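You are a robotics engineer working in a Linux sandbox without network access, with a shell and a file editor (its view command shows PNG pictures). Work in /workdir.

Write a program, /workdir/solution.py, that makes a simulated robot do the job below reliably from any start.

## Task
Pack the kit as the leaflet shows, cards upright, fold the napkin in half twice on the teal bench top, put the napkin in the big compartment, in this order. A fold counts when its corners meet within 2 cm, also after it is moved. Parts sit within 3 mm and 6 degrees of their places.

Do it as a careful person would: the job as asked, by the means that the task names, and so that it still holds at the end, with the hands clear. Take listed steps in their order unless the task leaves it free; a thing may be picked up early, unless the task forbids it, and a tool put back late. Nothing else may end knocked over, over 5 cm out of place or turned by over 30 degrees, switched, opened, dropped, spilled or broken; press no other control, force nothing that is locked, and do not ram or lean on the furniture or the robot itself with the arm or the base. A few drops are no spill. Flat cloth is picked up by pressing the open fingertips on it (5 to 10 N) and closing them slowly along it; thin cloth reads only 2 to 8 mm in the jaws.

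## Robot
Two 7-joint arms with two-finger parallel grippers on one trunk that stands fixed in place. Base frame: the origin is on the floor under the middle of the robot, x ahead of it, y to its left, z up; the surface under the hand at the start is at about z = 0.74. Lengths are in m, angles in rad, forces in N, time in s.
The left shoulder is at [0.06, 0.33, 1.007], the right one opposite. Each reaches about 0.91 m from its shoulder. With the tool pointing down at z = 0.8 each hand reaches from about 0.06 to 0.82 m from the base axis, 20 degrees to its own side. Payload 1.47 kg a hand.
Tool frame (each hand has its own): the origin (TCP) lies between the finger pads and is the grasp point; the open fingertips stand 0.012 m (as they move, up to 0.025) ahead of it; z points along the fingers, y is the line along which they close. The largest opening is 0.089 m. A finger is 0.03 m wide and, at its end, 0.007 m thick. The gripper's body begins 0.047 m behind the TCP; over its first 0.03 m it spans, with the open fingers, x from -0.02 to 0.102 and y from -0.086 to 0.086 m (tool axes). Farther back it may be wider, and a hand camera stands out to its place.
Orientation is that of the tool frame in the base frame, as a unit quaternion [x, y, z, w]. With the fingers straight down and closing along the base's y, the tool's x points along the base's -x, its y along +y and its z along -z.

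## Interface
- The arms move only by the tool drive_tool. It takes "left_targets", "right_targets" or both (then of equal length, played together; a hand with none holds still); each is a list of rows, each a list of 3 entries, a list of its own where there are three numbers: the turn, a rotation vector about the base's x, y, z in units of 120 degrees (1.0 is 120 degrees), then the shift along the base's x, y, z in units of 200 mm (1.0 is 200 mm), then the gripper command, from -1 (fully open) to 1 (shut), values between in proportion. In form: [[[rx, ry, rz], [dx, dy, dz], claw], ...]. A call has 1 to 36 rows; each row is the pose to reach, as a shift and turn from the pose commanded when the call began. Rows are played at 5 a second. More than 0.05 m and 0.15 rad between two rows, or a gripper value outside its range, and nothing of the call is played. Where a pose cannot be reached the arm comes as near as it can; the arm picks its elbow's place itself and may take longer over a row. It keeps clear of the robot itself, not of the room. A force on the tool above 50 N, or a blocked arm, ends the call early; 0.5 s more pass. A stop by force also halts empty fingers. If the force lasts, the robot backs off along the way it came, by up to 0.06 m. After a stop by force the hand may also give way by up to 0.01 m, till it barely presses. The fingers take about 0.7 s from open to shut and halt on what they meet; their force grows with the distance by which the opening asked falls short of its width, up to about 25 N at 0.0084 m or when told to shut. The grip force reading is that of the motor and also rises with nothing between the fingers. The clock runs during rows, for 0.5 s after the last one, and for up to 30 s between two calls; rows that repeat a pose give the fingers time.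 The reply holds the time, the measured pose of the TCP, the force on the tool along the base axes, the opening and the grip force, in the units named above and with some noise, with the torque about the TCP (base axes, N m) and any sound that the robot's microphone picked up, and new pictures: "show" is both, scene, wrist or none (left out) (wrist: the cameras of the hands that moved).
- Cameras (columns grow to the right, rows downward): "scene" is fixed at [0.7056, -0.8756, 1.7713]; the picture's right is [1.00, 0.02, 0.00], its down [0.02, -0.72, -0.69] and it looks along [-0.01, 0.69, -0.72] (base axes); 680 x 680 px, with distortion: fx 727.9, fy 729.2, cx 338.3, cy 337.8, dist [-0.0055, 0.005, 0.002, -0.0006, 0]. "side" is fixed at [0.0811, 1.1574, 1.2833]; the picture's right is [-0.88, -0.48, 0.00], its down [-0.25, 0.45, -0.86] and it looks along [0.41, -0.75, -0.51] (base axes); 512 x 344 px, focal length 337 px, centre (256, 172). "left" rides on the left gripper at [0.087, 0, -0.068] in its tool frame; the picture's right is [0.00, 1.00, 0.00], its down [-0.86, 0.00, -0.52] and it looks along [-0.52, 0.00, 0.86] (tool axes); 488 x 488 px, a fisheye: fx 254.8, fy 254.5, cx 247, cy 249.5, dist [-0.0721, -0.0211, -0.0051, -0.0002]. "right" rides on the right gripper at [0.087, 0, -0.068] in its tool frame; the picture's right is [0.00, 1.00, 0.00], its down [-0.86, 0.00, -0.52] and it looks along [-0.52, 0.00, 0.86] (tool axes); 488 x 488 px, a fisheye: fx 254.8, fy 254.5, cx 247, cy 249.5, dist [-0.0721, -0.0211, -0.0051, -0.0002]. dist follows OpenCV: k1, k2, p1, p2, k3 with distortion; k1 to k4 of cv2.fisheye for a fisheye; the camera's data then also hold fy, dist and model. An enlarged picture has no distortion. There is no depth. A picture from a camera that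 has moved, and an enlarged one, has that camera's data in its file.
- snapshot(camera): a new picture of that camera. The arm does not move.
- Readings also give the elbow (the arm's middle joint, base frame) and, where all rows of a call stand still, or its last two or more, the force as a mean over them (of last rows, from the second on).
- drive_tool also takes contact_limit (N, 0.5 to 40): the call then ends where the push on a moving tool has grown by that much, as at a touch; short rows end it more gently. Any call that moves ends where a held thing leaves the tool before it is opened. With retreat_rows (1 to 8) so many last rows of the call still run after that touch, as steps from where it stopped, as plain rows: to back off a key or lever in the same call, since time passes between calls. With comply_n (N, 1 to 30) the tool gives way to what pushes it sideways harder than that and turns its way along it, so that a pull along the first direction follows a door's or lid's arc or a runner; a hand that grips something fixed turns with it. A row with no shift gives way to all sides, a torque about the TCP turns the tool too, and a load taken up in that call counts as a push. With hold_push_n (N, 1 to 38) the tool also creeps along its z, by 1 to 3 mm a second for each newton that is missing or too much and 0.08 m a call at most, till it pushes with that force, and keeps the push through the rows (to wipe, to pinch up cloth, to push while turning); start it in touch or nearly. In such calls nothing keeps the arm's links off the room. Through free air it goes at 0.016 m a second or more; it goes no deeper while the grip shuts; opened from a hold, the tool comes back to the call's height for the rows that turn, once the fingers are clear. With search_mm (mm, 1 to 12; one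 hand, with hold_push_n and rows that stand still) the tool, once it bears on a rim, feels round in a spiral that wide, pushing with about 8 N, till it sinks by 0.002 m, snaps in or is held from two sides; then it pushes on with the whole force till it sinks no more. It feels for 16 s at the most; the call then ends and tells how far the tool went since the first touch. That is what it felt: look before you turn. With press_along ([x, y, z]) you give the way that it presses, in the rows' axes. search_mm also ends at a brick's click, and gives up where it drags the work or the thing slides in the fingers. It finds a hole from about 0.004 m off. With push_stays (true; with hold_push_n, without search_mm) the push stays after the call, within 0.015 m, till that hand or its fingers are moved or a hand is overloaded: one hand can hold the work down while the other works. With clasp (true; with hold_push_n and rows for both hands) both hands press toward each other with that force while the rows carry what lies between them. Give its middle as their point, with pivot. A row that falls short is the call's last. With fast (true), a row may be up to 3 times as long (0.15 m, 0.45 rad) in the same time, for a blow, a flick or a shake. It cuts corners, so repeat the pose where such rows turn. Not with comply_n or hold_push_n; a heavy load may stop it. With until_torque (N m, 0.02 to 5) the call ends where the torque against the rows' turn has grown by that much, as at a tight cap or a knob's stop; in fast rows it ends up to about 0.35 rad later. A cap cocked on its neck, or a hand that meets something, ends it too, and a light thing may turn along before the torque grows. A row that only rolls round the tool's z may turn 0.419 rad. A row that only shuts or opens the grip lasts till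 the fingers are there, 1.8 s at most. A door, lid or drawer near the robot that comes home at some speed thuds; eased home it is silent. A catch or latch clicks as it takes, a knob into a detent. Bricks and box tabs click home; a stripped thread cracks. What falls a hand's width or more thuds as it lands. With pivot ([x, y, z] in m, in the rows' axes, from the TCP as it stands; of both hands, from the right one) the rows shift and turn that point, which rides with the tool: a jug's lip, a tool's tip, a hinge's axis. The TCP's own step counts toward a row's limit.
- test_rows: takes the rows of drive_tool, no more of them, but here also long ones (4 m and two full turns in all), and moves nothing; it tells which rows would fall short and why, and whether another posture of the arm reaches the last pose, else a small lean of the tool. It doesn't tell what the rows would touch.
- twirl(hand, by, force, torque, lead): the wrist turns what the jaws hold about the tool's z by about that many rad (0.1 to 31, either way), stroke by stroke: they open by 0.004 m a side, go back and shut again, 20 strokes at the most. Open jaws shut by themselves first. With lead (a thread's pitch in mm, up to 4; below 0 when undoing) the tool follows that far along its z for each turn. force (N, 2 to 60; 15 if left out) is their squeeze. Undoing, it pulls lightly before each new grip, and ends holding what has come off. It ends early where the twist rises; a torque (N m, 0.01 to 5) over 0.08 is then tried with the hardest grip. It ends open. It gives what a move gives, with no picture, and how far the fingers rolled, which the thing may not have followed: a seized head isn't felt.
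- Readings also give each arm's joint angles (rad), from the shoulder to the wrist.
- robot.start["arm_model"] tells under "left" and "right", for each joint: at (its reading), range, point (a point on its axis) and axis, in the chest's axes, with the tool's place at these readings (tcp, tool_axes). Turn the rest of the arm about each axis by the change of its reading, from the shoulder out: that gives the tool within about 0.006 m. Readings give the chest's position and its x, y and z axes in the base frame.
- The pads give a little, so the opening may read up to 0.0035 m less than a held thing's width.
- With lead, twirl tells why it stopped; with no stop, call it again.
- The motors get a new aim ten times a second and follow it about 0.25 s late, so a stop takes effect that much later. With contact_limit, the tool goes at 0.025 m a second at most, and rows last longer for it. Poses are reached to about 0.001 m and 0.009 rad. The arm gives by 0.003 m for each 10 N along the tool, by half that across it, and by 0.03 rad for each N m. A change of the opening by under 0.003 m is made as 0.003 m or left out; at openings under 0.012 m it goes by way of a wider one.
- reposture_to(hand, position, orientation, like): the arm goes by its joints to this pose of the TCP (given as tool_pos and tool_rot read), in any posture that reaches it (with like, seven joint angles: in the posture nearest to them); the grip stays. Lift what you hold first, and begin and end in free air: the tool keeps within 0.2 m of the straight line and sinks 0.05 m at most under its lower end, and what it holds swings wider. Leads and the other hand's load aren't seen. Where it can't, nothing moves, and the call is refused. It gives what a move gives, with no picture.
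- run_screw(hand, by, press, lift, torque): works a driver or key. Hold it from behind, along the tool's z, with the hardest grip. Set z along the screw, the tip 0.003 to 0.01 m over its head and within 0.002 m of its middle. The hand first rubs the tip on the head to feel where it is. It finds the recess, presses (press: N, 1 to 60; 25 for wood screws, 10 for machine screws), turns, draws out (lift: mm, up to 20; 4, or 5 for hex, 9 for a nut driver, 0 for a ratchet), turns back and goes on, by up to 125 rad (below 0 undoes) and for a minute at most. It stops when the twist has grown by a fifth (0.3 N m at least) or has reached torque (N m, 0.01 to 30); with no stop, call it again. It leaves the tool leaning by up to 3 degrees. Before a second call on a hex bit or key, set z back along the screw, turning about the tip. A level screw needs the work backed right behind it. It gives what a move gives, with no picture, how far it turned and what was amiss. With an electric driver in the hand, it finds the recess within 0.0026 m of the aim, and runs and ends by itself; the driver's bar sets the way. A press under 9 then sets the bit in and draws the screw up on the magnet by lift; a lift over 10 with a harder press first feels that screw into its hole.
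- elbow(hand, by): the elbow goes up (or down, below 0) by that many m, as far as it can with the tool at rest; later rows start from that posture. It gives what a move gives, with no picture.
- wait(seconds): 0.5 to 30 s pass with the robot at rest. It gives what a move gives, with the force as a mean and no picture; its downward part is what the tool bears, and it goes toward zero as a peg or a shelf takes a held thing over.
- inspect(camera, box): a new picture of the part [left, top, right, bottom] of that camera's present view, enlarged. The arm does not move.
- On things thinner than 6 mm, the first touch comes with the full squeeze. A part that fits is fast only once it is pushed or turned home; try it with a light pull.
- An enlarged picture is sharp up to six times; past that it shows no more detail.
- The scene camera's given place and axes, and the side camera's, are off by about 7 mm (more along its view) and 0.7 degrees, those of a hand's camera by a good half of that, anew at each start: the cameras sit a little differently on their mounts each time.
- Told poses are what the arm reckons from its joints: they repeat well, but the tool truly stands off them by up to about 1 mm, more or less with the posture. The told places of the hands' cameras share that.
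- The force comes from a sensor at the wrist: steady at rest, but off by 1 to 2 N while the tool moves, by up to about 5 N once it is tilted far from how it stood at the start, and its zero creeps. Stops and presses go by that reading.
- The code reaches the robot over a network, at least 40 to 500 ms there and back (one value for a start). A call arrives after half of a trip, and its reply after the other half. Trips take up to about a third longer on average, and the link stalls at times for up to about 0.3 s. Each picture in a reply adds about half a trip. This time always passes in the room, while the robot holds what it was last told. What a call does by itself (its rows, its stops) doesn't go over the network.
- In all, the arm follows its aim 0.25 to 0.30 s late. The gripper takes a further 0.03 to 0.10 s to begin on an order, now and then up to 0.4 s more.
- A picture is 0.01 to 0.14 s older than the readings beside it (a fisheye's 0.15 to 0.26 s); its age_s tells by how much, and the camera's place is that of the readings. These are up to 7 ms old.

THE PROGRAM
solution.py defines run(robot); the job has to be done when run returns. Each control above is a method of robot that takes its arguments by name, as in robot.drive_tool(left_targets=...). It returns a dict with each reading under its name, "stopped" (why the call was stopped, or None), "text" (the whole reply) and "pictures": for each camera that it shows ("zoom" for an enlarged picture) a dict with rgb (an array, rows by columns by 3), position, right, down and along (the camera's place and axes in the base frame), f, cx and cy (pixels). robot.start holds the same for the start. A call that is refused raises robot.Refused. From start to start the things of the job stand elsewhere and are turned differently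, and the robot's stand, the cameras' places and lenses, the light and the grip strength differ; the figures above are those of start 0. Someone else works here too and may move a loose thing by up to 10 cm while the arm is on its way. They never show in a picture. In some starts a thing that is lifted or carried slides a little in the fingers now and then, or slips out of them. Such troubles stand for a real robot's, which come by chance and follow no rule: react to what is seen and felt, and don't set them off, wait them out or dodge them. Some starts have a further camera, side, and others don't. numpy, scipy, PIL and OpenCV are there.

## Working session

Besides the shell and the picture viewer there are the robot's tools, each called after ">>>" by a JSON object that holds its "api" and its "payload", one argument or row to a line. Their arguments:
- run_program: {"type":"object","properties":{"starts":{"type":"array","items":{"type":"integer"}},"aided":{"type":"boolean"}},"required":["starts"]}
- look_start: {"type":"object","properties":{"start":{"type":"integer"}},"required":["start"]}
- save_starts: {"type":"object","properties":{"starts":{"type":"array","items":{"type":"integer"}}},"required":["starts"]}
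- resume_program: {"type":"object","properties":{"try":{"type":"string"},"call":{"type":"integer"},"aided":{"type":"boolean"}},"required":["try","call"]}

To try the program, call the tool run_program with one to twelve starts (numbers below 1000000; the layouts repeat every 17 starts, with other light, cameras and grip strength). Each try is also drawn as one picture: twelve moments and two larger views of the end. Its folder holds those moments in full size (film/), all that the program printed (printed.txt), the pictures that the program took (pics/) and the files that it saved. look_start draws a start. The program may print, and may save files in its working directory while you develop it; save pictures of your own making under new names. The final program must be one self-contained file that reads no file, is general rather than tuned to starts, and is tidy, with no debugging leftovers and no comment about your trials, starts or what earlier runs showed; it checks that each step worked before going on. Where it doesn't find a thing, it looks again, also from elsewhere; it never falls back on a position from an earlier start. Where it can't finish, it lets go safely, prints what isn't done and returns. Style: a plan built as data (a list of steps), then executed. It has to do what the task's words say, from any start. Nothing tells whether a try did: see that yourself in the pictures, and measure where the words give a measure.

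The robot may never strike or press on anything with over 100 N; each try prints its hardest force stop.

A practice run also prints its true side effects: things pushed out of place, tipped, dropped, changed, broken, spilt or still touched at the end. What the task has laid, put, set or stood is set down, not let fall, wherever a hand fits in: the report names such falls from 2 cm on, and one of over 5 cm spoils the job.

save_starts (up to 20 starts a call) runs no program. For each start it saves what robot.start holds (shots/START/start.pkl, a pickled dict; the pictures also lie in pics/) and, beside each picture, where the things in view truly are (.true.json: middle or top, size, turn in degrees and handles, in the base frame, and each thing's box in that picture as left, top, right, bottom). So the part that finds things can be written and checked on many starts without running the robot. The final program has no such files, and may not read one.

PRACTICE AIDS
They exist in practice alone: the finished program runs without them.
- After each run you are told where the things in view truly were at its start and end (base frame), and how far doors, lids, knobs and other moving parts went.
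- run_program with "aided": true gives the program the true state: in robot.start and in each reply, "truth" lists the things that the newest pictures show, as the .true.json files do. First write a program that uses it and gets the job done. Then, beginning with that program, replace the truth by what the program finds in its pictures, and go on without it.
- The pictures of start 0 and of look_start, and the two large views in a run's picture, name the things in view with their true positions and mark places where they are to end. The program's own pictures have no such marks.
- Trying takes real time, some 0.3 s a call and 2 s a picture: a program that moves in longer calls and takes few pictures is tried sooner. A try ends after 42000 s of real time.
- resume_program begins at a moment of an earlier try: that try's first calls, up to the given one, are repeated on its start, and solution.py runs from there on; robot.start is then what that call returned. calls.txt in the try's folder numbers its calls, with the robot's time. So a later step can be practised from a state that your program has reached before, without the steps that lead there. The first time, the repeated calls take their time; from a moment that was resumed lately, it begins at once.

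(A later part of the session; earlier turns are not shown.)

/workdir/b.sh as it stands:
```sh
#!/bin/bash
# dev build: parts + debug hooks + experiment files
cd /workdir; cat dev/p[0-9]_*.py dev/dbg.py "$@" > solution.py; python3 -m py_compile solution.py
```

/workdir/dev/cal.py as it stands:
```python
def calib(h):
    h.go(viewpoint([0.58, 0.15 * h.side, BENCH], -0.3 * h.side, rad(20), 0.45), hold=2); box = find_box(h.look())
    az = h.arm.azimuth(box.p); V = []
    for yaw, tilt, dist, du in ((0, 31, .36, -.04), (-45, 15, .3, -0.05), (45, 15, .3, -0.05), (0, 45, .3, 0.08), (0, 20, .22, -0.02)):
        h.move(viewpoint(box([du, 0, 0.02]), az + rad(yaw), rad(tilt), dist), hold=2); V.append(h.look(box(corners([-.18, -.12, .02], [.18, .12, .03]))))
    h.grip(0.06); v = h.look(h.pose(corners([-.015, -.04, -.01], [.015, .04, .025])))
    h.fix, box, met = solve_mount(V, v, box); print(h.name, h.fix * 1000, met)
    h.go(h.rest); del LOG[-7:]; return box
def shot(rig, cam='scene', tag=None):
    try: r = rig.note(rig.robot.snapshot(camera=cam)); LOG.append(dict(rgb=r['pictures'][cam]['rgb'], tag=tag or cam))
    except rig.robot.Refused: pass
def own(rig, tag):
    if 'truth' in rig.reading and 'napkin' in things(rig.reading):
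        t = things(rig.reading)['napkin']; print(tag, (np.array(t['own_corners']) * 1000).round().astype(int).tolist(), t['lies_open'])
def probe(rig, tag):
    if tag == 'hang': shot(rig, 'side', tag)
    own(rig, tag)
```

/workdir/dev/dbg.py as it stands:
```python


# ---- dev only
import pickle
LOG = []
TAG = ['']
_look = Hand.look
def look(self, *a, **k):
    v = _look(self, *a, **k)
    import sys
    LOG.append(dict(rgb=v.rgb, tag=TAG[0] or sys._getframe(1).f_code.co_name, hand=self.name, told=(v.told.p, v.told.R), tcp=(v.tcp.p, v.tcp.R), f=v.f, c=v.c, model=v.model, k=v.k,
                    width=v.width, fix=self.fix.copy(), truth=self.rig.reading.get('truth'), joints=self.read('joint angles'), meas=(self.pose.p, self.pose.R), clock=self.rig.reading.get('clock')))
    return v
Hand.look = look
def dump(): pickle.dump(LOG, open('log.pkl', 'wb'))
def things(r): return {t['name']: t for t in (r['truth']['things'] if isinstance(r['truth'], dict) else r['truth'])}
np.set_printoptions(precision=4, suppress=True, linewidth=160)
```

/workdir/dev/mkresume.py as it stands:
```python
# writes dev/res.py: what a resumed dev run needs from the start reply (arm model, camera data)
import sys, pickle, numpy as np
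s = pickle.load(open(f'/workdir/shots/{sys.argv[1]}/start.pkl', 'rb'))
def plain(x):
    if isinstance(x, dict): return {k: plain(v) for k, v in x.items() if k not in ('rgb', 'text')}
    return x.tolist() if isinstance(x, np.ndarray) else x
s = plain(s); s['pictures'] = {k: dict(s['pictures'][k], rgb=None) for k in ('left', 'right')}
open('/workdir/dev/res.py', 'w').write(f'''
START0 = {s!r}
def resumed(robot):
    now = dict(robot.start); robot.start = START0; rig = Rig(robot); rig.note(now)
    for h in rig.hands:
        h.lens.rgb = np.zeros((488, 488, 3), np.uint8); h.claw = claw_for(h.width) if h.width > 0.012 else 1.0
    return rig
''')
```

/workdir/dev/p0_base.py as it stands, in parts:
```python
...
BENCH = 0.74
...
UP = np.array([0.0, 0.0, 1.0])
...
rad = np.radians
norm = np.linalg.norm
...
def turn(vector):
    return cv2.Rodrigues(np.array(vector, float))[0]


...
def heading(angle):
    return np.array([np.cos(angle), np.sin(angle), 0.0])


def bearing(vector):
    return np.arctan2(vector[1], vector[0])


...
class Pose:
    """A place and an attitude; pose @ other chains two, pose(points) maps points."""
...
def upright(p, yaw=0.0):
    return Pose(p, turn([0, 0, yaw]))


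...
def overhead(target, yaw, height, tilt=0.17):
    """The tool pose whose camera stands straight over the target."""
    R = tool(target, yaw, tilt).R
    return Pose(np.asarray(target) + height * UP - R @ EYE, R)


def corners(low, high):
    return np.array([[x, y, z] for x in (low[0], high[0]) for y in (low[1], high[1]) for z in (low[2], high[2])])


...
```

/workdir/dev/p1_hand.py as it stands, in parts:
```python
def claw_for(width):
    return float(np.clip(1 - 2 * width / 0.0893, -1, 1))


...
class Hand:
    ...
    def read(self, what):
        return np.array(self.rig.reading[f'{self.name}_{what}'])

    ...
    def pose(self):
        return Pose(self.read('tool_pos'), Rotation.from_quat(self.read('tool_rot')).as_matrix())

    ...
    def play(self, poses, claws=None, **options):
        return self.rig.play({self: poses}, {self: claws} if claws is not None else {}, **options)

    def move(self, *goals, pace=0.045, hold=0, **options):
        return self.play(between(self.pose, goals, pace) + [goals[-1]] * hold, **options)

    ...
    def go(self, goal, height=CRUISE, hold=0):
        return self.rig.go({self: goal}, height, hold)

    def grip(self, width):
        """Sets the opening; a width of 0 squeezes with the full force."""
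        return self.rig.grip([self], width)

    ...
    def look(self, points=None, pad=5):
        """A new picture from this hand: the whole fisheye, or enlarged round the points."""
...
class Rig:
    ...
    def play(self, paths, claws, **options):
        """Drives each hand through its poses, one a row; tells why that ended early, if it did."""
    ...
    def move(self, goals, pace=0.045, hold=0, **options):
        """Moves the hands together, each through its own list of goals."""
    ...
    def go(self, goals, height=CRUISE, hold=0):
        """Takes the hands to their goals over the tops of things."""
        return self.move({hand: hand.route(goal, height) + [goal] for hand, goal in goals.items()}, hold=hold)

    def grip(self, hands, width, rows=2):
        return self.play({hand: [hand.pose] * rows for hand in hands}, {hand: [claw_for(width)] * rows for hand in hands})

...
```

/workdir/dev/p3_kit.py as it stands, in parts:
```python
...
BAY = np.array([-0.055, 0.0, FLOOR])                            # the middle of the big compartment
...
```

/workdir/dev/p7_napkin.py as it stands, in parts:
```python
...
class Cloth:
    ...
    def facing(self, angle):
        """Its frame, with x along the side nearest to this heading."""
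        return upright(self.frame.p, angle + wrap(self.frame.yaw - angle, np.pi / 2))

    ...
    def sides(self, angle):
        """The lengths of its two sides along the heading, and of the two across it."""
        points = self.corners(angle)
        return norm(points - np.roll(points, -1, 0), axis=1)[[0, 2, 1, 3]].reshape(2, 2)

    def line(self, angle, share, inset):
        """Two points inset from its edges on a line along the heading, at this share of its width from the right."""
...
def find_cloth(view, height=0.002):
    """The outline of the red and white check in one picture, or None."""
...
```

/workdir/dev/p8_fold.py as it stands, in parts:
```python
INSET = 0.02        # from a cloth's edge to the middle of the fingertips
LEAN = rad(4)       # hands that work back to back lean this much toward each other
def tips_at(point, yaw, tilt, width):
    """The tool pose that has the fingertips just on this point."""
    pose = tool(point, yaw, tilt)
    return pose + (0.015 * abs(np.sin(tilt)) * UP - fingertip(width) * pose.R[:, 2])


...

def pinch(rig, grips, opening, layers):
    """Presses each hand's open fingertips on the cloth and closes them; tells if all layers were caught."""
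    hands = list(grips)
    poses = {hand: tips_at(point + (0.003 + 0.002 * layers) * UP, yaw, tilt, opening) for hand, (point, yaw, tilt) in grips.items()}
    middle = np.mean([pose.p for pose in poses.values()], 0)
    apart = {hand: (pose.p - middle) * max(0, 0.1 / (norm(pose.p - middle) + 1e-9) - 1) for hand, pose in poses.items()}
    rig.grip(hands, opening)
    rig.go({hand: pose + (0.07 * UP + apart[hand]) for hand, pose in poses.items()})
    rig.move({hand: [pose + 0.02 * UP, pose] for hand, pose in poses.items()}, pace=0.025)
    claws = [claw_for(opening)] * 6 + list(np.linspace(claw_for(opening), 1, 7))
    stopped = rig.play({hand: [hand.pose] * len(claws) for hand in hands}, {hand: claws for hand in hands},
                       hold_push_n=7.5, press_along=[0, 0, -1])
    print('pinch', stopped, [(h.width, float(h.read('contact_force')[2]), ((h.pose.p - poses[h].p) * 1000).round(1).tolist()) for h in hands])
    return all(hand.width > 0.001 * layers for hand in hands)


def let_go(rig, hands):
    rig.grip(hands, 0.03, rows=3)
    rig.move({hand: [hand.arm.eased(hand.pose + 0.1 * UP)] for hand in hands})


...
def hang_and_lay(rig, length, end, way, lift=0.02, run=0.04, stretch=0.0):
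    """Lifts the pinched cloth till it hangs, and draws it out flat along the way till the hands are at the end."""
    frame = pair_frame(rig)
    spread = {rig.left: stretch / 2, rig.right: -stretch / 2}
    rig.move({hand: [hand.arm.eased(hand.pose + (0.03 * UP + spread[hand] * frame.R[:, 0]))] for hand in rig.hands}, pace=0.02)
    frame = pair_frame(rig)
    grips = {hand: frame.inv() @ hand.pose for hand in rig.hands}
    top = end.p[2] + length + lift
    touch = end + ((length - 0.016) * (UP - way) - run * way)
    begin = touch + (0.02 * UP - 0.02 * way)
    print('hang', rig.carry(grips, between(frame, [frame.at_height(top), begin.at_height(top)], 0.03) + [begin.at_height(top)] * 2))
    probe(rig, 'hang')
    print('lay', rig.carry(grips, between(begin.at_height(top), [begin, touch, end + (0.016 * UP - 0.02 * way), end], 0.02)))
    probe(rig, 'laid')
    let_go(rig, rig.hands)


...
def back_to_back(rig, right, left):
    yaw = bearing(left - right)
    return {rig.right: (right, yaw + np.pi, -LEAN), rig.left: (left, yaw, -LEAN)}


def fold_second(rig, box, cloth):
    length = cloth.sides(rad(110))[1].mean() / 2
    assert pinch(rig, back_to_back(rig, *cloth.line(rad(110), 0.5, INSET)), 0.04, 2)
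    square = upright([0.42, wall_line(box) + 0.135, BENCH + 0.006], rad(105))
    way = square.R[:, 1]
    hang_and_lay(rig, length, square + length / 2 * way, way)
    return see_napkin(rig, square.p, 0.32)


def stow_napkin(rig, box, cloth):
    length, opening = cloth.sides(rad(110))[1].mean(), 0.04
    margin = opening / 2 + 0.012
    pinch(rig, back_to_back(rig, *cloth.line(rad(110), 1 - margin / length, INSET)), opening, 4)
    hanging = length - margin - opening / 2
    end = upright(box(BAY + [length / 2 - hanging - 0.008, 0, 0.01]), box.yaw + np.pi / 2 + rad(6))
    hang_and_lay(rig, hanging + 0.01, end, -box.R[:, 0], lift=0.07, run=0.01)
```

```bash
cd /workdir; python3 dev/show.py - "range(12)" 4 420
```

```text
(no output)
```

View /tmp/m1.png

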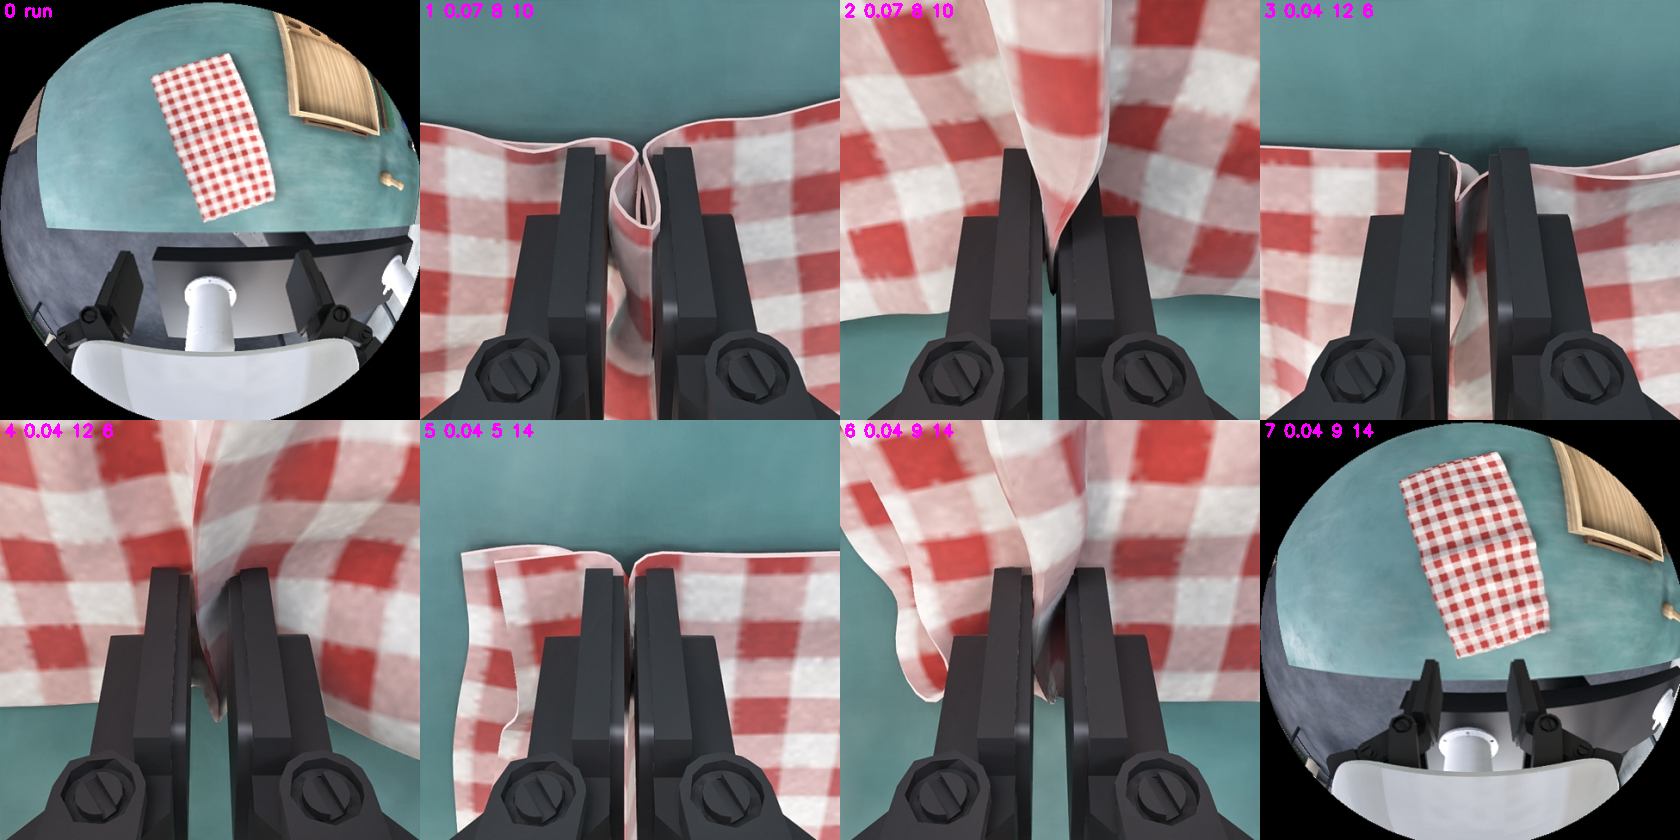

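```bash
cd /workdir
python3 - <<'EOF'
s = open('dev/p8_fold.py').read()
s = s.replace("hold_push_n=7.5,", "hold_push_n={1: 8, 2: 12, 4: 16}[layers],").replace("list(np.linspace(claw_for(opening), 1, 7))", "list(np.linspace(claw_for(opening), 1, 8)[1:]) + [1]")
s = s.replace("float(h.read('contact_force')[2]),", "float(h.read('contact_force')[2]), float(h.read('finger_force')),")
s = s.replace("    return all(hand.width > 0.001 * layers", "    for h in hands: h.look(h.pose(corners([-.02, -.025, .0], [.03, .025, .04])))\n    return all(hand.width > 0.001 * layers")
s = s.replace("    probe(rig, 'hang')", "    probe(rig, 'hang'); print([(h.width, float(h.read('finger_force'))) for h in rig.hands])")
open('dev/p8_fold.py', 'w').write(s)
EOF
cat > dev/e7.py <<'EOF'
def run(robot):
    rig = resumed(robot); L, R = rig.hands; L.fix = np.array([-0.0582, 0.8308, -4.7095, 3.5468, -2.5983, 0.7815]) / 1000
    cloth = find_cloth(L.look()); box = upright([0.646, 0.064, BENCH], rad(1)); LOG.clear()
    try:
        for step in (fold_second, stow_napkin):
            cloth = step(rig, box, cloth); own(rig, step.__name__)
            if cloth: print((cloth.sides(0) * 1000).round().ravel(), rig.reading['clock'])
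        R.go(R.rest); L.go(overhead(box(BAY), -0.4, 0.3), hold=3); L.look(); own(rig, 'end')
    finally: dump()
EOF
./b.sh dev/cal.py dev/res.py dev/e7.py
```

```text
(no output)
```

>>> {"api": "resume_program", "payload": {
  "try": "015_start0",
  "call": 46,
  "aided": true
}}

```text
start 0: the program ran to its end; ended at 183 s after 32 calls; force stops 0; side effects: none; picture: runs/017_start0/film.png
truly, at the start (base frame, m): gift box middle [0.646, 0.064, 0.758], turned -89.0 degrees; dill seed jar middle [0.852, -0.324, 0.773], turned 113.0 degrees; mustard seed jar middle [0.646, -0.213, 0.773], turned -30.0 degrees; chilli flake jar middle [0.744, -0.319, 0.773], turned -59.0 degrees; peppercorn jar middle [0.513, -0.295, 0.773], turned 111.0 degrees; garlic bulb middle [0.748, -0.182, 0.766], turned 120.0 degrees; salt pot middle [0.579, -0.267, 0.769], turned -10.0 degrees; vinegar bottle middle [0.74, -0.253, 0.793], turned 151.0 degrees; wooden tamper middle [0.379, -0.115, 0.785], turned -33.0 degrees; box divider middle [0.63, -0.123, 0.767], turned 0.0 degrees; gift card middle [0.8, -0.122, 0.773], turned 0.0 degrees; kit price ticket middle [0.899, -0.119, 0.769], turned -76.0 degrees; napkin middle [0.617, 0.405, 0.742], its own corners [[0.417, 0.49, 0.741], [0.532, 0.207, 0.741], [0.819, 0.317, 0.741], [0.699, 0.609, 0.741]], 93% lying open; teal bench top top [0.663, 0.19, 0.74], turned -90.0 degrees; big compartment top [0.59, 0.063, 0.746], turned -89.0 degrees; cup tread middle [0.538, -0.71, 0.746], turned -90.0 degrees
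truly, at the end (base frame, m): gift box middle [0.646, 0.064, 0.758], turned -89.0 degrees; dill seed jar middle [0.852, -0.324, 0.773], turned 113.0 degrees; mustard seed jar middle [0.646, -0.213, 0.773], turned -30.0 degrees; chilli flake jar middle [0.744, -0.319, 0.773], turned -59.0 degrees; peppercorn jar middle [0.513, -0.295, 0.773], turned 111.0 degrees; garlic bulb middle [0.748, -0.182, 0.766], turned 120.0 degrees; salt pot middle [0.579, -0.267, 0.769], turned -10.0 degrees; vinegar bottle middle [0.74, -0.253, 0.793], turned 151.0 degrees; wooden tamper middle [0.379, -0.115, 0.785], turned -33.0 degrees; box divider middle [0.63, -0.123, 0.767], turned 0.0 degrees; gift card middle [0.8, -0.122, 0.773], turned 0.0 degrees; kit price ticket middle [0.899, -0.119, 0.769], turned -76.0 degrees; napkin middle [0.621, 0.046, 0.755], its own corners [[0.661, 0.154, 0.747], [0.657, 0.097, 0.747], [0.721, 0.024, 0.762], [0.718, 0.042, 0.763]], 25% lying open; teal bench top top [0.663, 0.19, 0.74], turned -90.0 degrees; big compartment top [0.59, 0.063, 0.746], turned -89.0 degrees; divider rack middle [0.685, -0.123, 0.748], turned 0.0 degrees
pinch None [(0.0027, 12.4, 24.7, [1.6, 3.3, -4.9]), (0.0067, 10.8, 3.4, [4.1, 0.8, -4.2])]
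hang None
hang [[536, 433, 780], [512, 421, 777], [565, 357, 741], [578, 360, 745]] 0.08
[(0.002, 25.3), (0.0027, 25.3)]
lay None
laid [[462, 411, 741], [445, 408, 741], [529, 298, 741], [527, 321, 741]] 0.27
fold_second [[464, 416, 741], [445, 412, 741], [535, 307, 741], [533, 329, 741]] 0.28
[144. 156. 182. 159.] 140.1
pinch None [(0.0075, 15.3, 6.7, [0.0, 4.7, -7.6]), (0.01, 6.1, 21.2, [2.4, 0.9, -7.5])]
hang None
hang [[690, 143, 830], [670, 100, 762], [717, 32, 774], [711, 40, 784]] 0.08
[(0.01, 20.8), (0.0027, 24.8)]
lay None
laid [[659, 152, 747], [659, 97, 747], [716, 20, 763], [712, 36, 763]] 0.23
stow_napkin [[661, 154, 747], [657, 97, 747], [721, 24, 762], [718, 42, 763]] 0.25
end [[661, 154, 747], [657, 97, 747], [721, 24, 762], [718, 42, 763]] 0.25
```

```bash
cd /workdir; python3 dev/show.py - "range(12)" 4 420
```

```text
(no output)
```

View /tmp/m1.png

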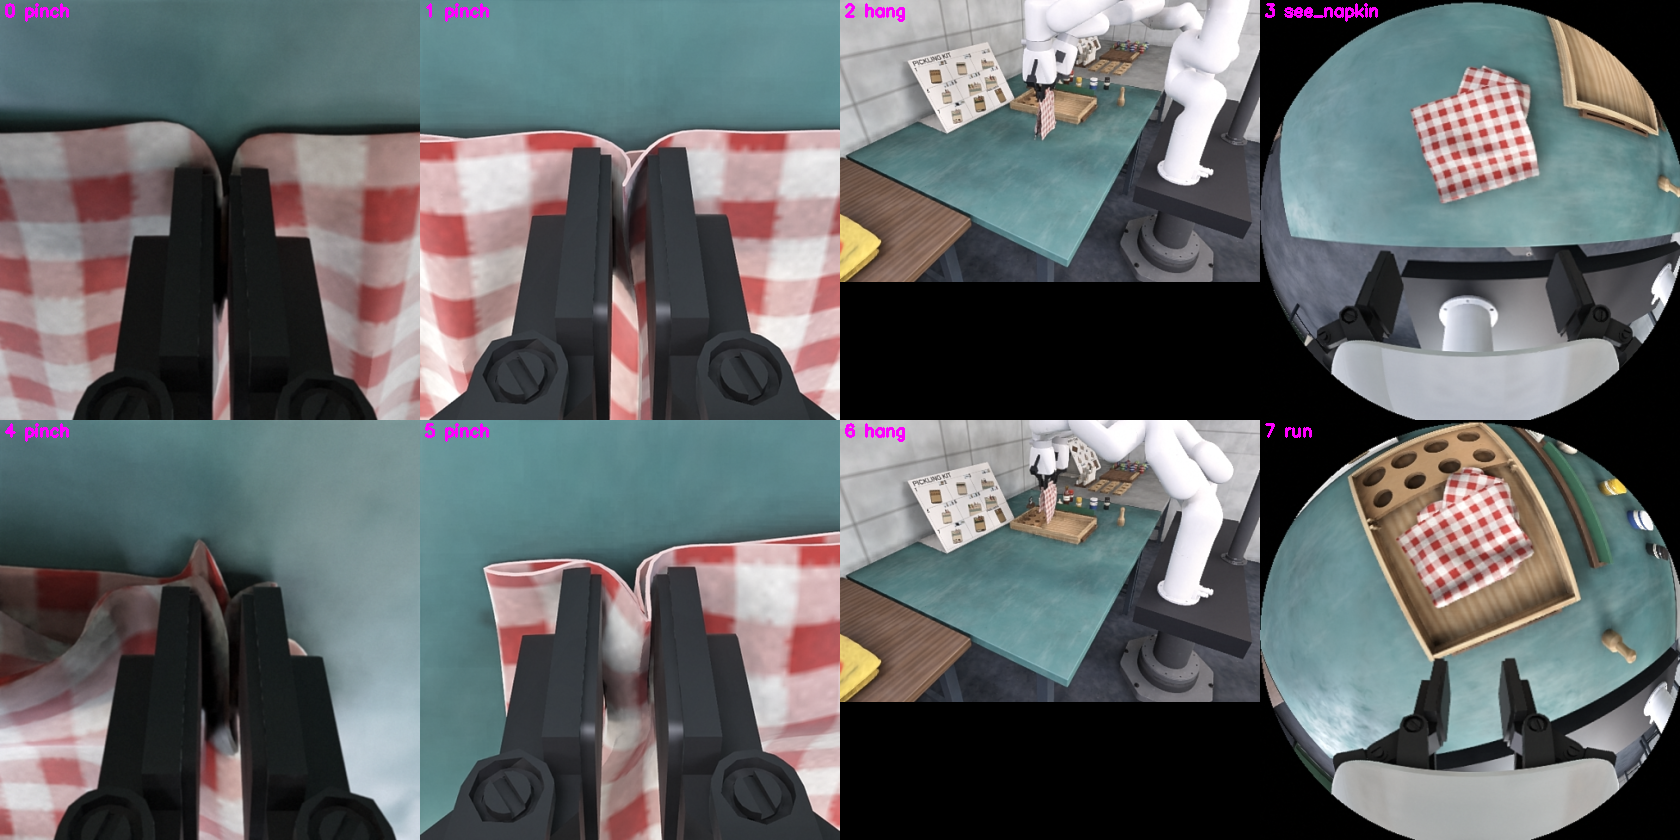

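```bash
cd /workdir
cat > dev/e7.py <<'EOF'
def trial(rig, p, yaw, w, force, rows, tilt=-LEAN):
    h = rig.left; g = tips_at(p + 0.006 * UP, yaw, tilt, w); h.grip(w); h.go(g + 0.03 * UP, BENCH + 0.07); h.move(g, pace=0.025)
    c = claw_for(w); claws = [c] * 5 + list(np.linspace(c, 1, rows + 1)[1:]) + [1] * 2
    s = h.play([h.pose] * len(claws), claws, hold_push_n=force, press_along=[0, 0, -1])
    print((w, force, rows), s, h.width, h.read('contact_force')[2], h.read('finger_force'), end=' '); a = h.pose
    h.move(a + 0.02 * UP, pace=0.01, hold=1); print(h.width, h.read('finger_force'), end='')
    TAG[0] = f'{w} {force} {rows}'; h.look(h.pose(corners([-.02, -.03, .0], [.03, .03, .055])))
    h.move(a + 0.002 * UP, pace=0.01)
    claws = [1] * 2 + list(np.linspace(1, c, 8)[1:]) + [c]; h.play([h.pose] * len(claws), claws, hold_push_n=force, press_along=[0, 0, -1])
    h.move(h.pose + 0.04 * UP)
def run(robot):
    rig = resumed(robot); L = rig.left; L.fix = np.array([-0.0582, 0.8308, -4.7095, 3.5468, -2.5983, 0.7815]) / 1000
    cloth = find_cloth(L.look()); LOG.clear()
    T = [(0.5, 0.08, 8, 12), (0.4, 0.08, 5, 12), (0.6, 0.06, 8, 9), (0.5, 0.08, 11, 12), (0.3, 0.08, 8, 24), (0.7, 0.08, 8, 5), (0.5, 0.08, 8, 12)]
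    for share, w, f, rows in T:
        P = cloth.line(rad(110), share, INSET + 0.003); trial(rig, P[1], bearing(P[1] - P[0]), w, f, rows); own(rig, '')
    L.go(overhead(cloth.frame.p, 0, 0.3), hold=2); L.look(); dump()
EOF
./b.sh dev/cal.py dev/res.py dev/e7.py
```

```text
(no output)
```

>>> {"api": "resume_program", "payload": {
  "try": "015_start0",
  "call": 46,
  "aided": true
}}

```text
start 0: the program ran to its end; ended at 245 s after 66 calls; force stops 0; side effects: none; picture: runs/018_start0/film.png
truly, at the start (base frame, m): gift box middle [0.646, 0.064, 0.758], turned -89.0 degrees; dill seed jar middle [0.852, -0.324, 0.773], turned 113.0 degrees; mustard seed jar middle [0.646, -0.213, 0.773], turned -30.0 degrees; chilli flake jar middle [0.744, -0.319, 0.773], turned -59.0 degrees; peppercorn jar middle [0.513, -0.295, 0.773], turned 111.0 degrees; garlic bulb middle [0.748, -0.182, 0.766], turned 120.0 degrees; salt pot middle [0.579, -0.267, 0.769], turned -10.0 degrees; vinegar bottle middle [0.74, -0.253, 0.793], turned 151.0 degrees; wooden tamper middle [0.379, -0.115, 0.785], turned -33.0 degrees; box divider middle [0.63, -0.123, 0.767], turned 0.0 degrees; gift card middle [0.8, -0.122, 0.773], turned 0.0 degrees; kit price ticket middle [0.899, -0.119, 0.769], turned -76.0 degrees; napkin middle [0.617, 0.405, 0.742], its own corners [[0.417, 0.49, 0.741], [0.532, 0.207, 0.741], [0.819, 0.317, 0.741], [0.699, 0.609, 0.741]], 93% lying open; teal bench top top [0.663, 0.19, 0.74], turned -90.0 degrees; big compartment top [0.59, 0.063, 0.746], turned -89.0 degrees; cup tread middle [0.538, -0.71, 0.746], turned -90.0 degrees
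truly, at the end (base frame, m): gift box middle [0.646, 0.064, 0.758], turned -89.0 degrees; dill seed jar middle [0.852, -0.324, 0.773], turned 113.0 degrees; mustard seed jar middle [0.646, -0.213, 0.773], turned -30.0 degrees; chilli flake jar middle [0.744, -0.319, 0.773], turned -59.0 degrees; peppercorn jar middle [0.513, -0.295, 0.773], turned 111.0 degrees; garlic bulb middle [0.748, -0.182, 0.766], turned 120.0 degrees; salt pot middle [0.579, -0.267, 0.769], turned -10.0 degrees; vinegar bottle middle [0.74, -0.253, 0.793], turned 151.0 degrees; wooden tamper middle [0.379, -0.115, 0.785], turned -33.0 degrees; box divider middle [0.63, -0.123, 0.767], turned 0.0 degrees; gift card middle [0.8, -0.122, 0.773], turned 0.0 degrees; kit price ticket middle [0.899, -0.119, 0.769], turned -76.0 degrees; napkin middle [0.438, 0.346, 0.745], its own corners [[0.516, 0.471, 0.741], [0.313, 0.402, 0.755], [0.304, 0.393, 0.749], [0.536, 0.46, 0.741]], 44% lying open; teal bench top top [0.663, 0.19, 0.74], turned -90.0 degrees; big compartment top [0.59, 0.063, 0.746], turned -89.0 degrees; cup tread middle [0.538, -0.71, 0.746], turned -90.0 degrees
(0.08, 8, 12) None 0.0027 6.7 25.0 0.0027 24.7 [[541, 456, 741], [266, 354, 741], [258, 345, 741], [555, 445, 741]] 0.5
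(0.08, 5, 12) None 0.004 4.6 24.9 0.004 25.4 [[526, 460, 741], [293, 388, 741], [279, 376, 741], [542, 449, 741]] 0.47
(0.06, 8, 9) None 0.0085 9.5 25.0 0.0085 24.6 [[525, 461, 741], [289, 387, 741], [277, 377, 741], [541, 450, 741]] 0.47
(0.08, 11, 12) None 0.0073 9.7 3.4 0.0047 25.3 [[527, 465, 741], [297, 387, 741], [280, 374, 741], [542, 454, 741]] 0.47
(0.08, 8, 24) None 0.0105 9.0 21.2 0.01 21.0 [[524, 467, 741], [318, 405, 741], [301, 393, 741], [545, 456, 741]] 0.46
(0.08, 8, 5) None 0.0085 8.9 19.9 0.004 25.1 [[528, 468, 741], [316, 400, 758], [311, 394, 749], [548, 456, 741]] 0.44
(0.08, 8, 12) None 0.0075 7.7 20.1 0.0073 19.4 [[516, 471, 741], [313, 402, 755], [304, 393, 749], [536, 460, 741]] 0.44
```

```bash
cd /workdir; python3 dev/show.py - "range(12)" 4 400
```

```text
(no output)
```

View /tmp/m1.png

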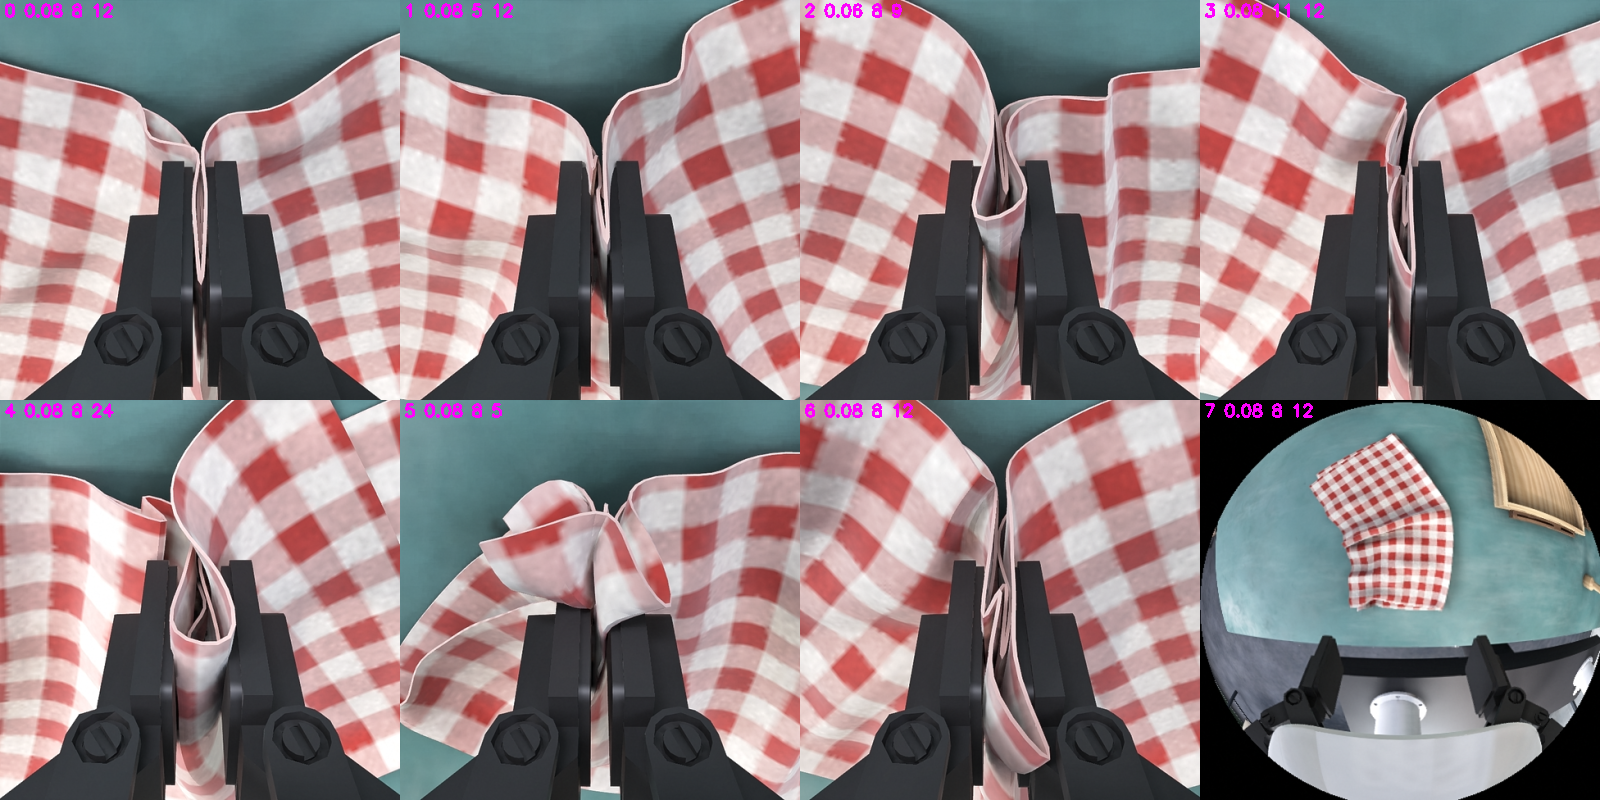

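```bash
cd /workdir && python3 - <<'EOF'
s = open('dev/p8_fold.py').read()
a = s.index("def pinch("); b = s.index("def let_go")
s = s[:a] + '''def pinch(rig, grips, opening, layers, scoop=None):
    """Presses each hand's open fingertips on the cloth and closes them; tells if all layers were caught.

    With scoop, a direction, the fingertip ahead that way pins the cloth and the other sweeps the edge up to it.
    """
    hands, poses = list(grips), {}
    for hand, (point, yaw, tilt) in grips.items():
        point = point + (0.003 + 0.002 * layers) * UP
        poses[hand] = tips_at(point, yaw, tilt, opening)
        if scoop is not None:
            poses[hand] = Pose(point, turn(rad(3) * np.cross(scoop, UP))) @ (poses[hand] + -point)
    middle = np.mean([pose.p for pose in poses.values()], 0)
    apart = {hand: (pose.p - middle) * max(0, 0.1 / (norm(pose.p - middle) + 1e-9) - 1) for hand, pose in poses.items()}
    rig.grip(hands, opening)
    rig.go({hand: pose + (0.07 * UP + apart[hand]) for hand, pose in poses.items()})
    rig.move({hand: [pose + 0.02 * UP, pose] for hand, pose in poses.items()}, pace=0.025)
    widths = [opening] * 6 + list(np.linspace(opening, 0, 6 + int(opening / 0.01))[1:]) + [0] * 2
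    slide = np.zeros(3) if scoop is None else scoop / 2
    stopped = rig.play({hand: [hand.pose + slide * (opening - max(width, 0.006)) for width in widths[1:] + [0]] for hand in hands},
                       {hand: [claw_for(width) for width in widths] for hand in hands}, hold_push_n=7.5, press_along=[0, 0, -1])
    print('pinch', stopped, [(h.name, h.width, float(h.read('contact_force')[2]), float(h.read('finger_force')), ((h.pose.p - poses[h].p) * 1000).round(1).tolist()) for h in hands])
    for h in hands: h.look(h.pose(corners([-.02, -.025, .0], [.03, .025, .04])))
    return all(hand.width > 0.001 * layers for hand in hands)


''' + s[b:]
s = s.replace("0.5, INSET)), 0.04, 2)", "0.5, INSET)), 0.066, 2)")
a = s.index("def stow_napkin")
s = s[:a] + '''def stow_napkin(rig, box, cloth):
    length, tab, opening = cloth.sides(rad(110))[1].mean(), 0.024, 0.034
    right, left = cloth.line(rad(110), 1 - (tab + 0.003) / length, INSET)
    inward = heading(bearing(left - right) - np.pi / 2)
    pinch(rig, back_to_back(rig, *(np.array([right, left]) - (0.003 + opening / 2) * inward)), opening, 4, inward)
    hanging = length - tab
    end = upright(box(BAY + [length / 2 - hanging - 0.004, 0, 0.008]), box.yaw + np.pi / 2 + rad(3))
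    hang_and_lay(rig, hanging + 0.005, end, -box.R[:, 0], lift=0.07, run=0.01)
'''
s = s.replace("    probe(rig, 'hang'); ", "    probe(rig, 'hang'); rig.left.look(rig.left.pose(corners([-.02, -.03, .0], [.03, .03, .1]))); ")
open('dev/p8_fold.py', 'w').write(s)
EOF
cat > dev/e7.py <<'EOF'
def run(robot):
    rig = resumed(robot); L, R = rig.hands; L.fix = np.array([-0.0582, 0.8308, -4.7095, 3.5468, -2.5983, 0.7815]) / 1000
    cloth = find_cloth(L.look()); box = upright([0.646, 0.064, BENCH], rad(1)); LOG.clear()
    try:
        for step in (fold_second, stow_napkin):
            cloth = step(rig, box, cloth); own(rig, step.__name__)
            if cloth: print((cloth.sides(0) * 1000).round().ravel(), rig.reading['clock'])
        R.go(R.rest); L.go(overhead(box(BAY), -0.4, 0.3), hold=3); L.look(); own(rig, 'end')
    finally: dump()
EOF
./b.sh dev/cal.py dev/res.py dev/e7.py
```

```text
(no output)
```

>>> {"api": "resume_program", "payload": {
  "try": "015_start0",
  "call": 46,
  "aided": true
}}

```text
start 0: the program ran to its end; ended at 186 s after 34 calls; force stops 0; side effects: none; picture: runs/019_start0/film.png
truly, at the start (base frame, m): gift box middle [0.646, 0.064, 0.758], turned -89.0 degrees; dill seed jar middle [0.852, -0.324, 0.773], turned 113.0 degrees; mustard seed jar middle [0.646, -0.213, 0.773], turned -30.0 degrees; chilli flake jar middle [0.744, -0.319, 0.773], turned -59.0 degrees; peppercorn jar middle [0.513, -0.295, 0.773], turned 111.0 degrees; garlic bulb middle [0.748, -0.182, 0.766], turned 120.0 degrees; salt pot middle [0.579, -0.267, 0.769], turned -10.0 degrees; vinegar bottle middle [0.74, -0.253, 0.793], turned 151.0 degrees; wooden tamper middle [0.379, -0.115, 0.785], turned -33.0 degrees; box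 divider middle [0.63, -0.123, 0.767], turned 0.0 degrees; gift card middle [0.8, -0.122, 0.773], turned 0.0 degrees; kit price ticket middle [0.899, -0.119, 0.769], turned -76.0 degrees; napkin middle [0.617, 0.405, 0.742], its own corners [[0.417, 0.49, 0.741], [0.532, 0.207, 0.741], [0.819, 0.317, 0.741], [0.699, 0.609, 0.741]], 93% lying open; teal bench top top [0.663, 0.19, 0.74], turned -90.0 degrees; big compartment top [0.59, 0.063, 0.746], turned -89.0 degrees; cup tread middle [0.538, -0.71, 0.746], turned -90.0 degrees
truly, at the end (base frame, m): gift box middle [0.646, 0.064, 0.758], turned -89.0 degrees; dill seed jar middle [0.852, -0.324, 0.773], turned 113.0 degrees; mustard seed jar middle [0.646, -0.213, 0.773], turned -30.0 degrees; chilli flake jar middle [0.744, -0.319, 0.773], turned -59.0 degrees; peppercorn jar middle [0.513, -0.295, 0.773], turned 111.0 degrees; garlic bulb middle [0.748, -0.182, 0.766], turned 120.0 degrees; salt pot middle [0.579, -0.267, 0.769], turned -10.0 degrees; vinegar bottle middle [0.74, -0.253, 0.793], turned 151.0 degrees; wooden tamper middle [0.379, -0.115, 0.785], turned -33.0 degrees; box divider middle [0.63, -0.123, 0.767], turned 0.0 degrees; gift card middle [0.8, -0.122, 0.773], turned 0.0 degrees; kit price ticket middle [0.899, -0.119, 0.769], turned -76.0 degrees; napkin middle [0.607, 0.05, 0.759], its own corners [[0.678, 0.134, 0.747], [0.642, 0.144, 0.747], [0.66, 0.031, 0.75], [0.694, 0.061, 0.767]], 26% lying open; teal bench top top [0.663, 0.19, 0.74], turned -90.0 degrees; big compartment top [0.59, 0.063, 0.746], turned -89.0 degrees; divider rack middle [0.685, -0.123, 0.748], turned 0.0 degrees
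pinch None [('right', 0.0067, 7.5, 3.6, [0.1, 2.1, -0.6]), ('left', 0.0075, 7.9, 6.7, [1.6, 0.4, 0.1])]
hang None
hang [[539, 425, 791], [518, 421, 793], [516, 413, 778], [536, 404, 785]] 0.06
[(0.0027, 25.0), (0.0027, 24.9)]
lay None
laid [[448, 411, 743], [428, 409, 741], [448, 406, 741], [451, 402, 742]] 0.22
fold_second [[447, 418, 743], [426, 415, 741], [447, 413, 741], [450, 409, 742]] 0.25
[159. 165. 157. 154.] 142.6
pinch None [('right', 0.0045, 7.8, 7.7, [12.2, 7.2, -9.0]), ('left', 0.004, 8.4, 3.4, [13.3, 4.6, -8.2])]
hang None
hang [[697, 142, 820], [685, 139, 819], [682, 33, 767], [714, 41, 770]] 0.09
[(0.002, 25.3), (0.0035, 6.5)]
lay None
laid [[671, 132, 747], [639, 145, 747], [661, 31, 748], [686, 58, 769]] 0.25
stow_napkin [[678, 134, 747], [642, 144, 747], [660, 31, 750], [694, 61, 767]] 0.26
end [[678, 134, 747], [642, 144, 747], [660, 31, 750], [694, 61, 767]] 0.26
```

```bash
cd /workdir; python3 dev/show.py - "range(12)" 5 380
```

```text
(no output)
```

View /tmp/m1.png

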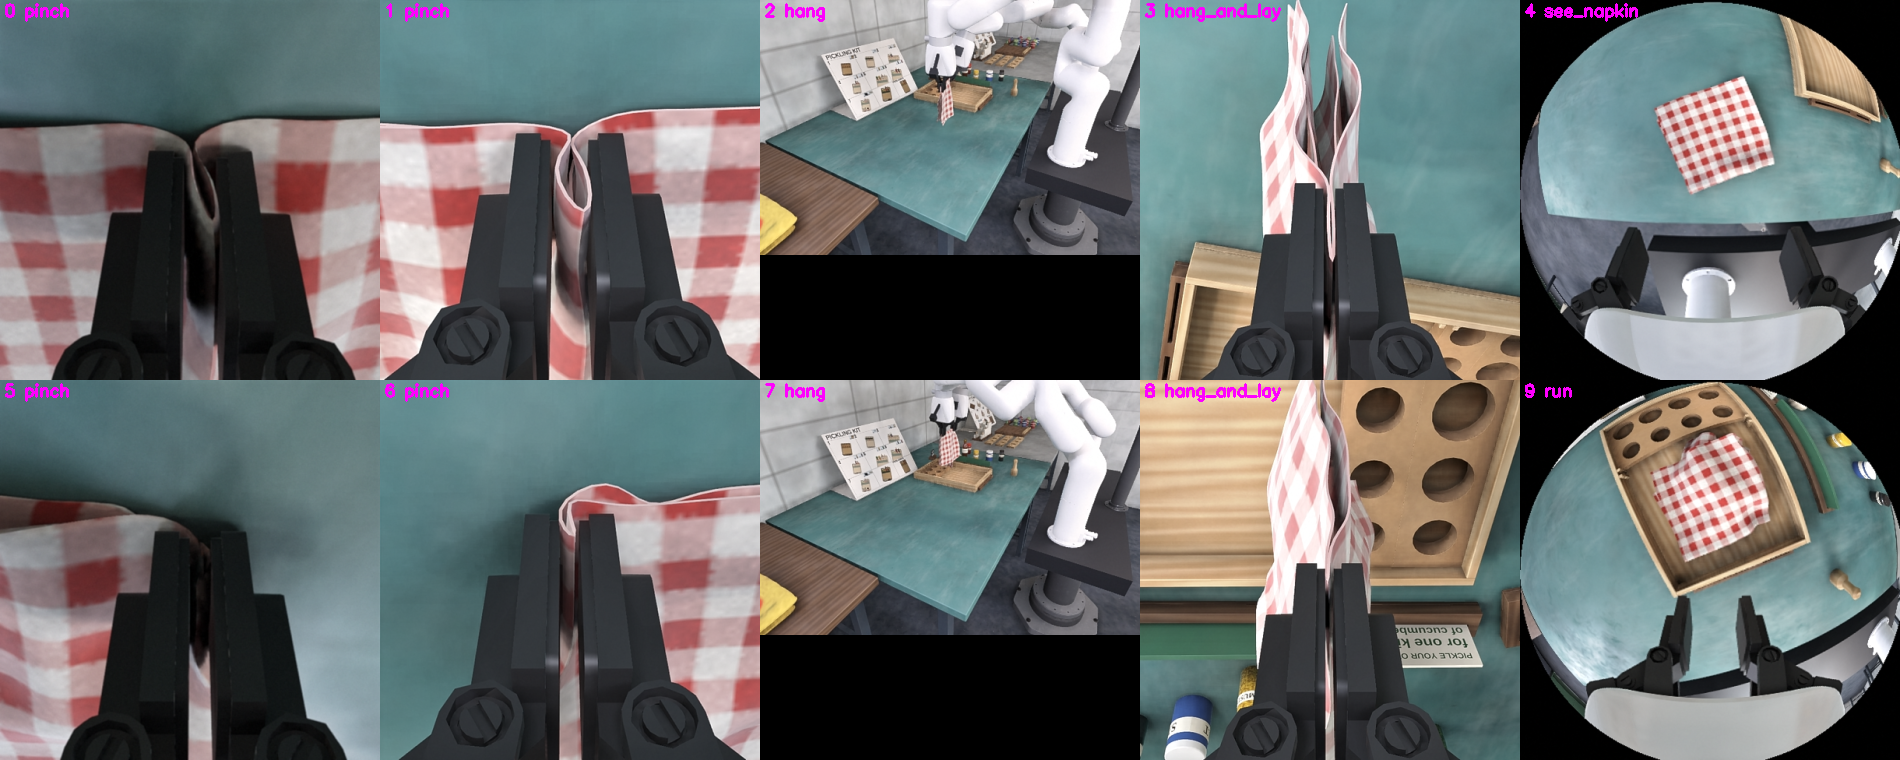

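```bash
cd /workdir
cat > dev/e7.py <<'EOF'
def trial(rig, corner, inward, side, tab, roll, force=7.5, gap=0.008):
    h = rig.left; w = tab + gap; yaw = bearing(side)
    point = corner - INSET * side + (tab - w / 2) * inward + 0.007 * UP
    g = Pose(point, turn(rad(roll) * np.cross(inward, UP) * -1)) @ (tips_at(point, yaw, -LEAN, w) + -point)
    tipsz = [round(g([0, s * w / 2, 0.022])[2] * 1000 - 740, 1) for s in np.array([1, -1]) * np.sign(g.R[:, 1] @ inward)]
    h.grip(w); h.go(g + 0.03 * UP, BENCH + 0.07); h.move(g, pace=0.025)
    widths = [w] * 6 + list(np.linspace(w, 0, 9)[1:]) + [0] * 2
    s = h.play([h.pose + inward / 2 * (w - max(x, 0.004)) for x in widths[1:] + [0]], [claw_for(x) for x in widths], hold_push_n=force, press_along=[0, 0, -1])
    print((tab, roll, force), 'in/out z', tipsz, s, h.width, h.read('contact_force')[2], end=' '); a = h.pose
    h.move(a + 0.025 * UP, pace=0.01, hold=1); print(h.width, h.read('finger_force'), end='')
    TAG[0] = f'{tab} {roll} {force}'; h.look(h.pose(corners([-.02, -.03, .0], [.03, .03, .055])))
    h.move(a + 0.004 * UP, pace=0.01); h.grip(0.03); h.move(h.pose + 0.03 * UP); h.look(h.pose(corners([-.02, -.03, .0], [.03, .03, .055])))
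def run(robot):
    rig = resumed(robot); L = rig.left; L.fix = np.array([-0.0582, 0.8308, -4.7095, 3.5468, -2.5983, 0.7815]) / 1000
    cloth = find_cloth(L.look()); LOG.clear(); ax = cloth.facing(rad(20)).R; C = nap = None
    for k, (tab, roll) in enumerate([(0.022, 4), (0.022, 0), (0.022, 8), (0.032, 3), (0.016, 5)]):
        C = np.array(things(rig.reading)['napkin']['own_corners']); C[:, 2] = BENCH
        trial(rig, (C[0] + C[3]) / 2 if k % 2 == 0 else (C[1] + C[2]) / 2, ax[:, 0] * (-1 if k % 2 == 0 else 1), ax[:, 1], tab, roll); own(rig, '')
    dump()
EOF
./b.sh dev/cal.py dev/res.py dev/e7.py
```

```text
(no output)
```

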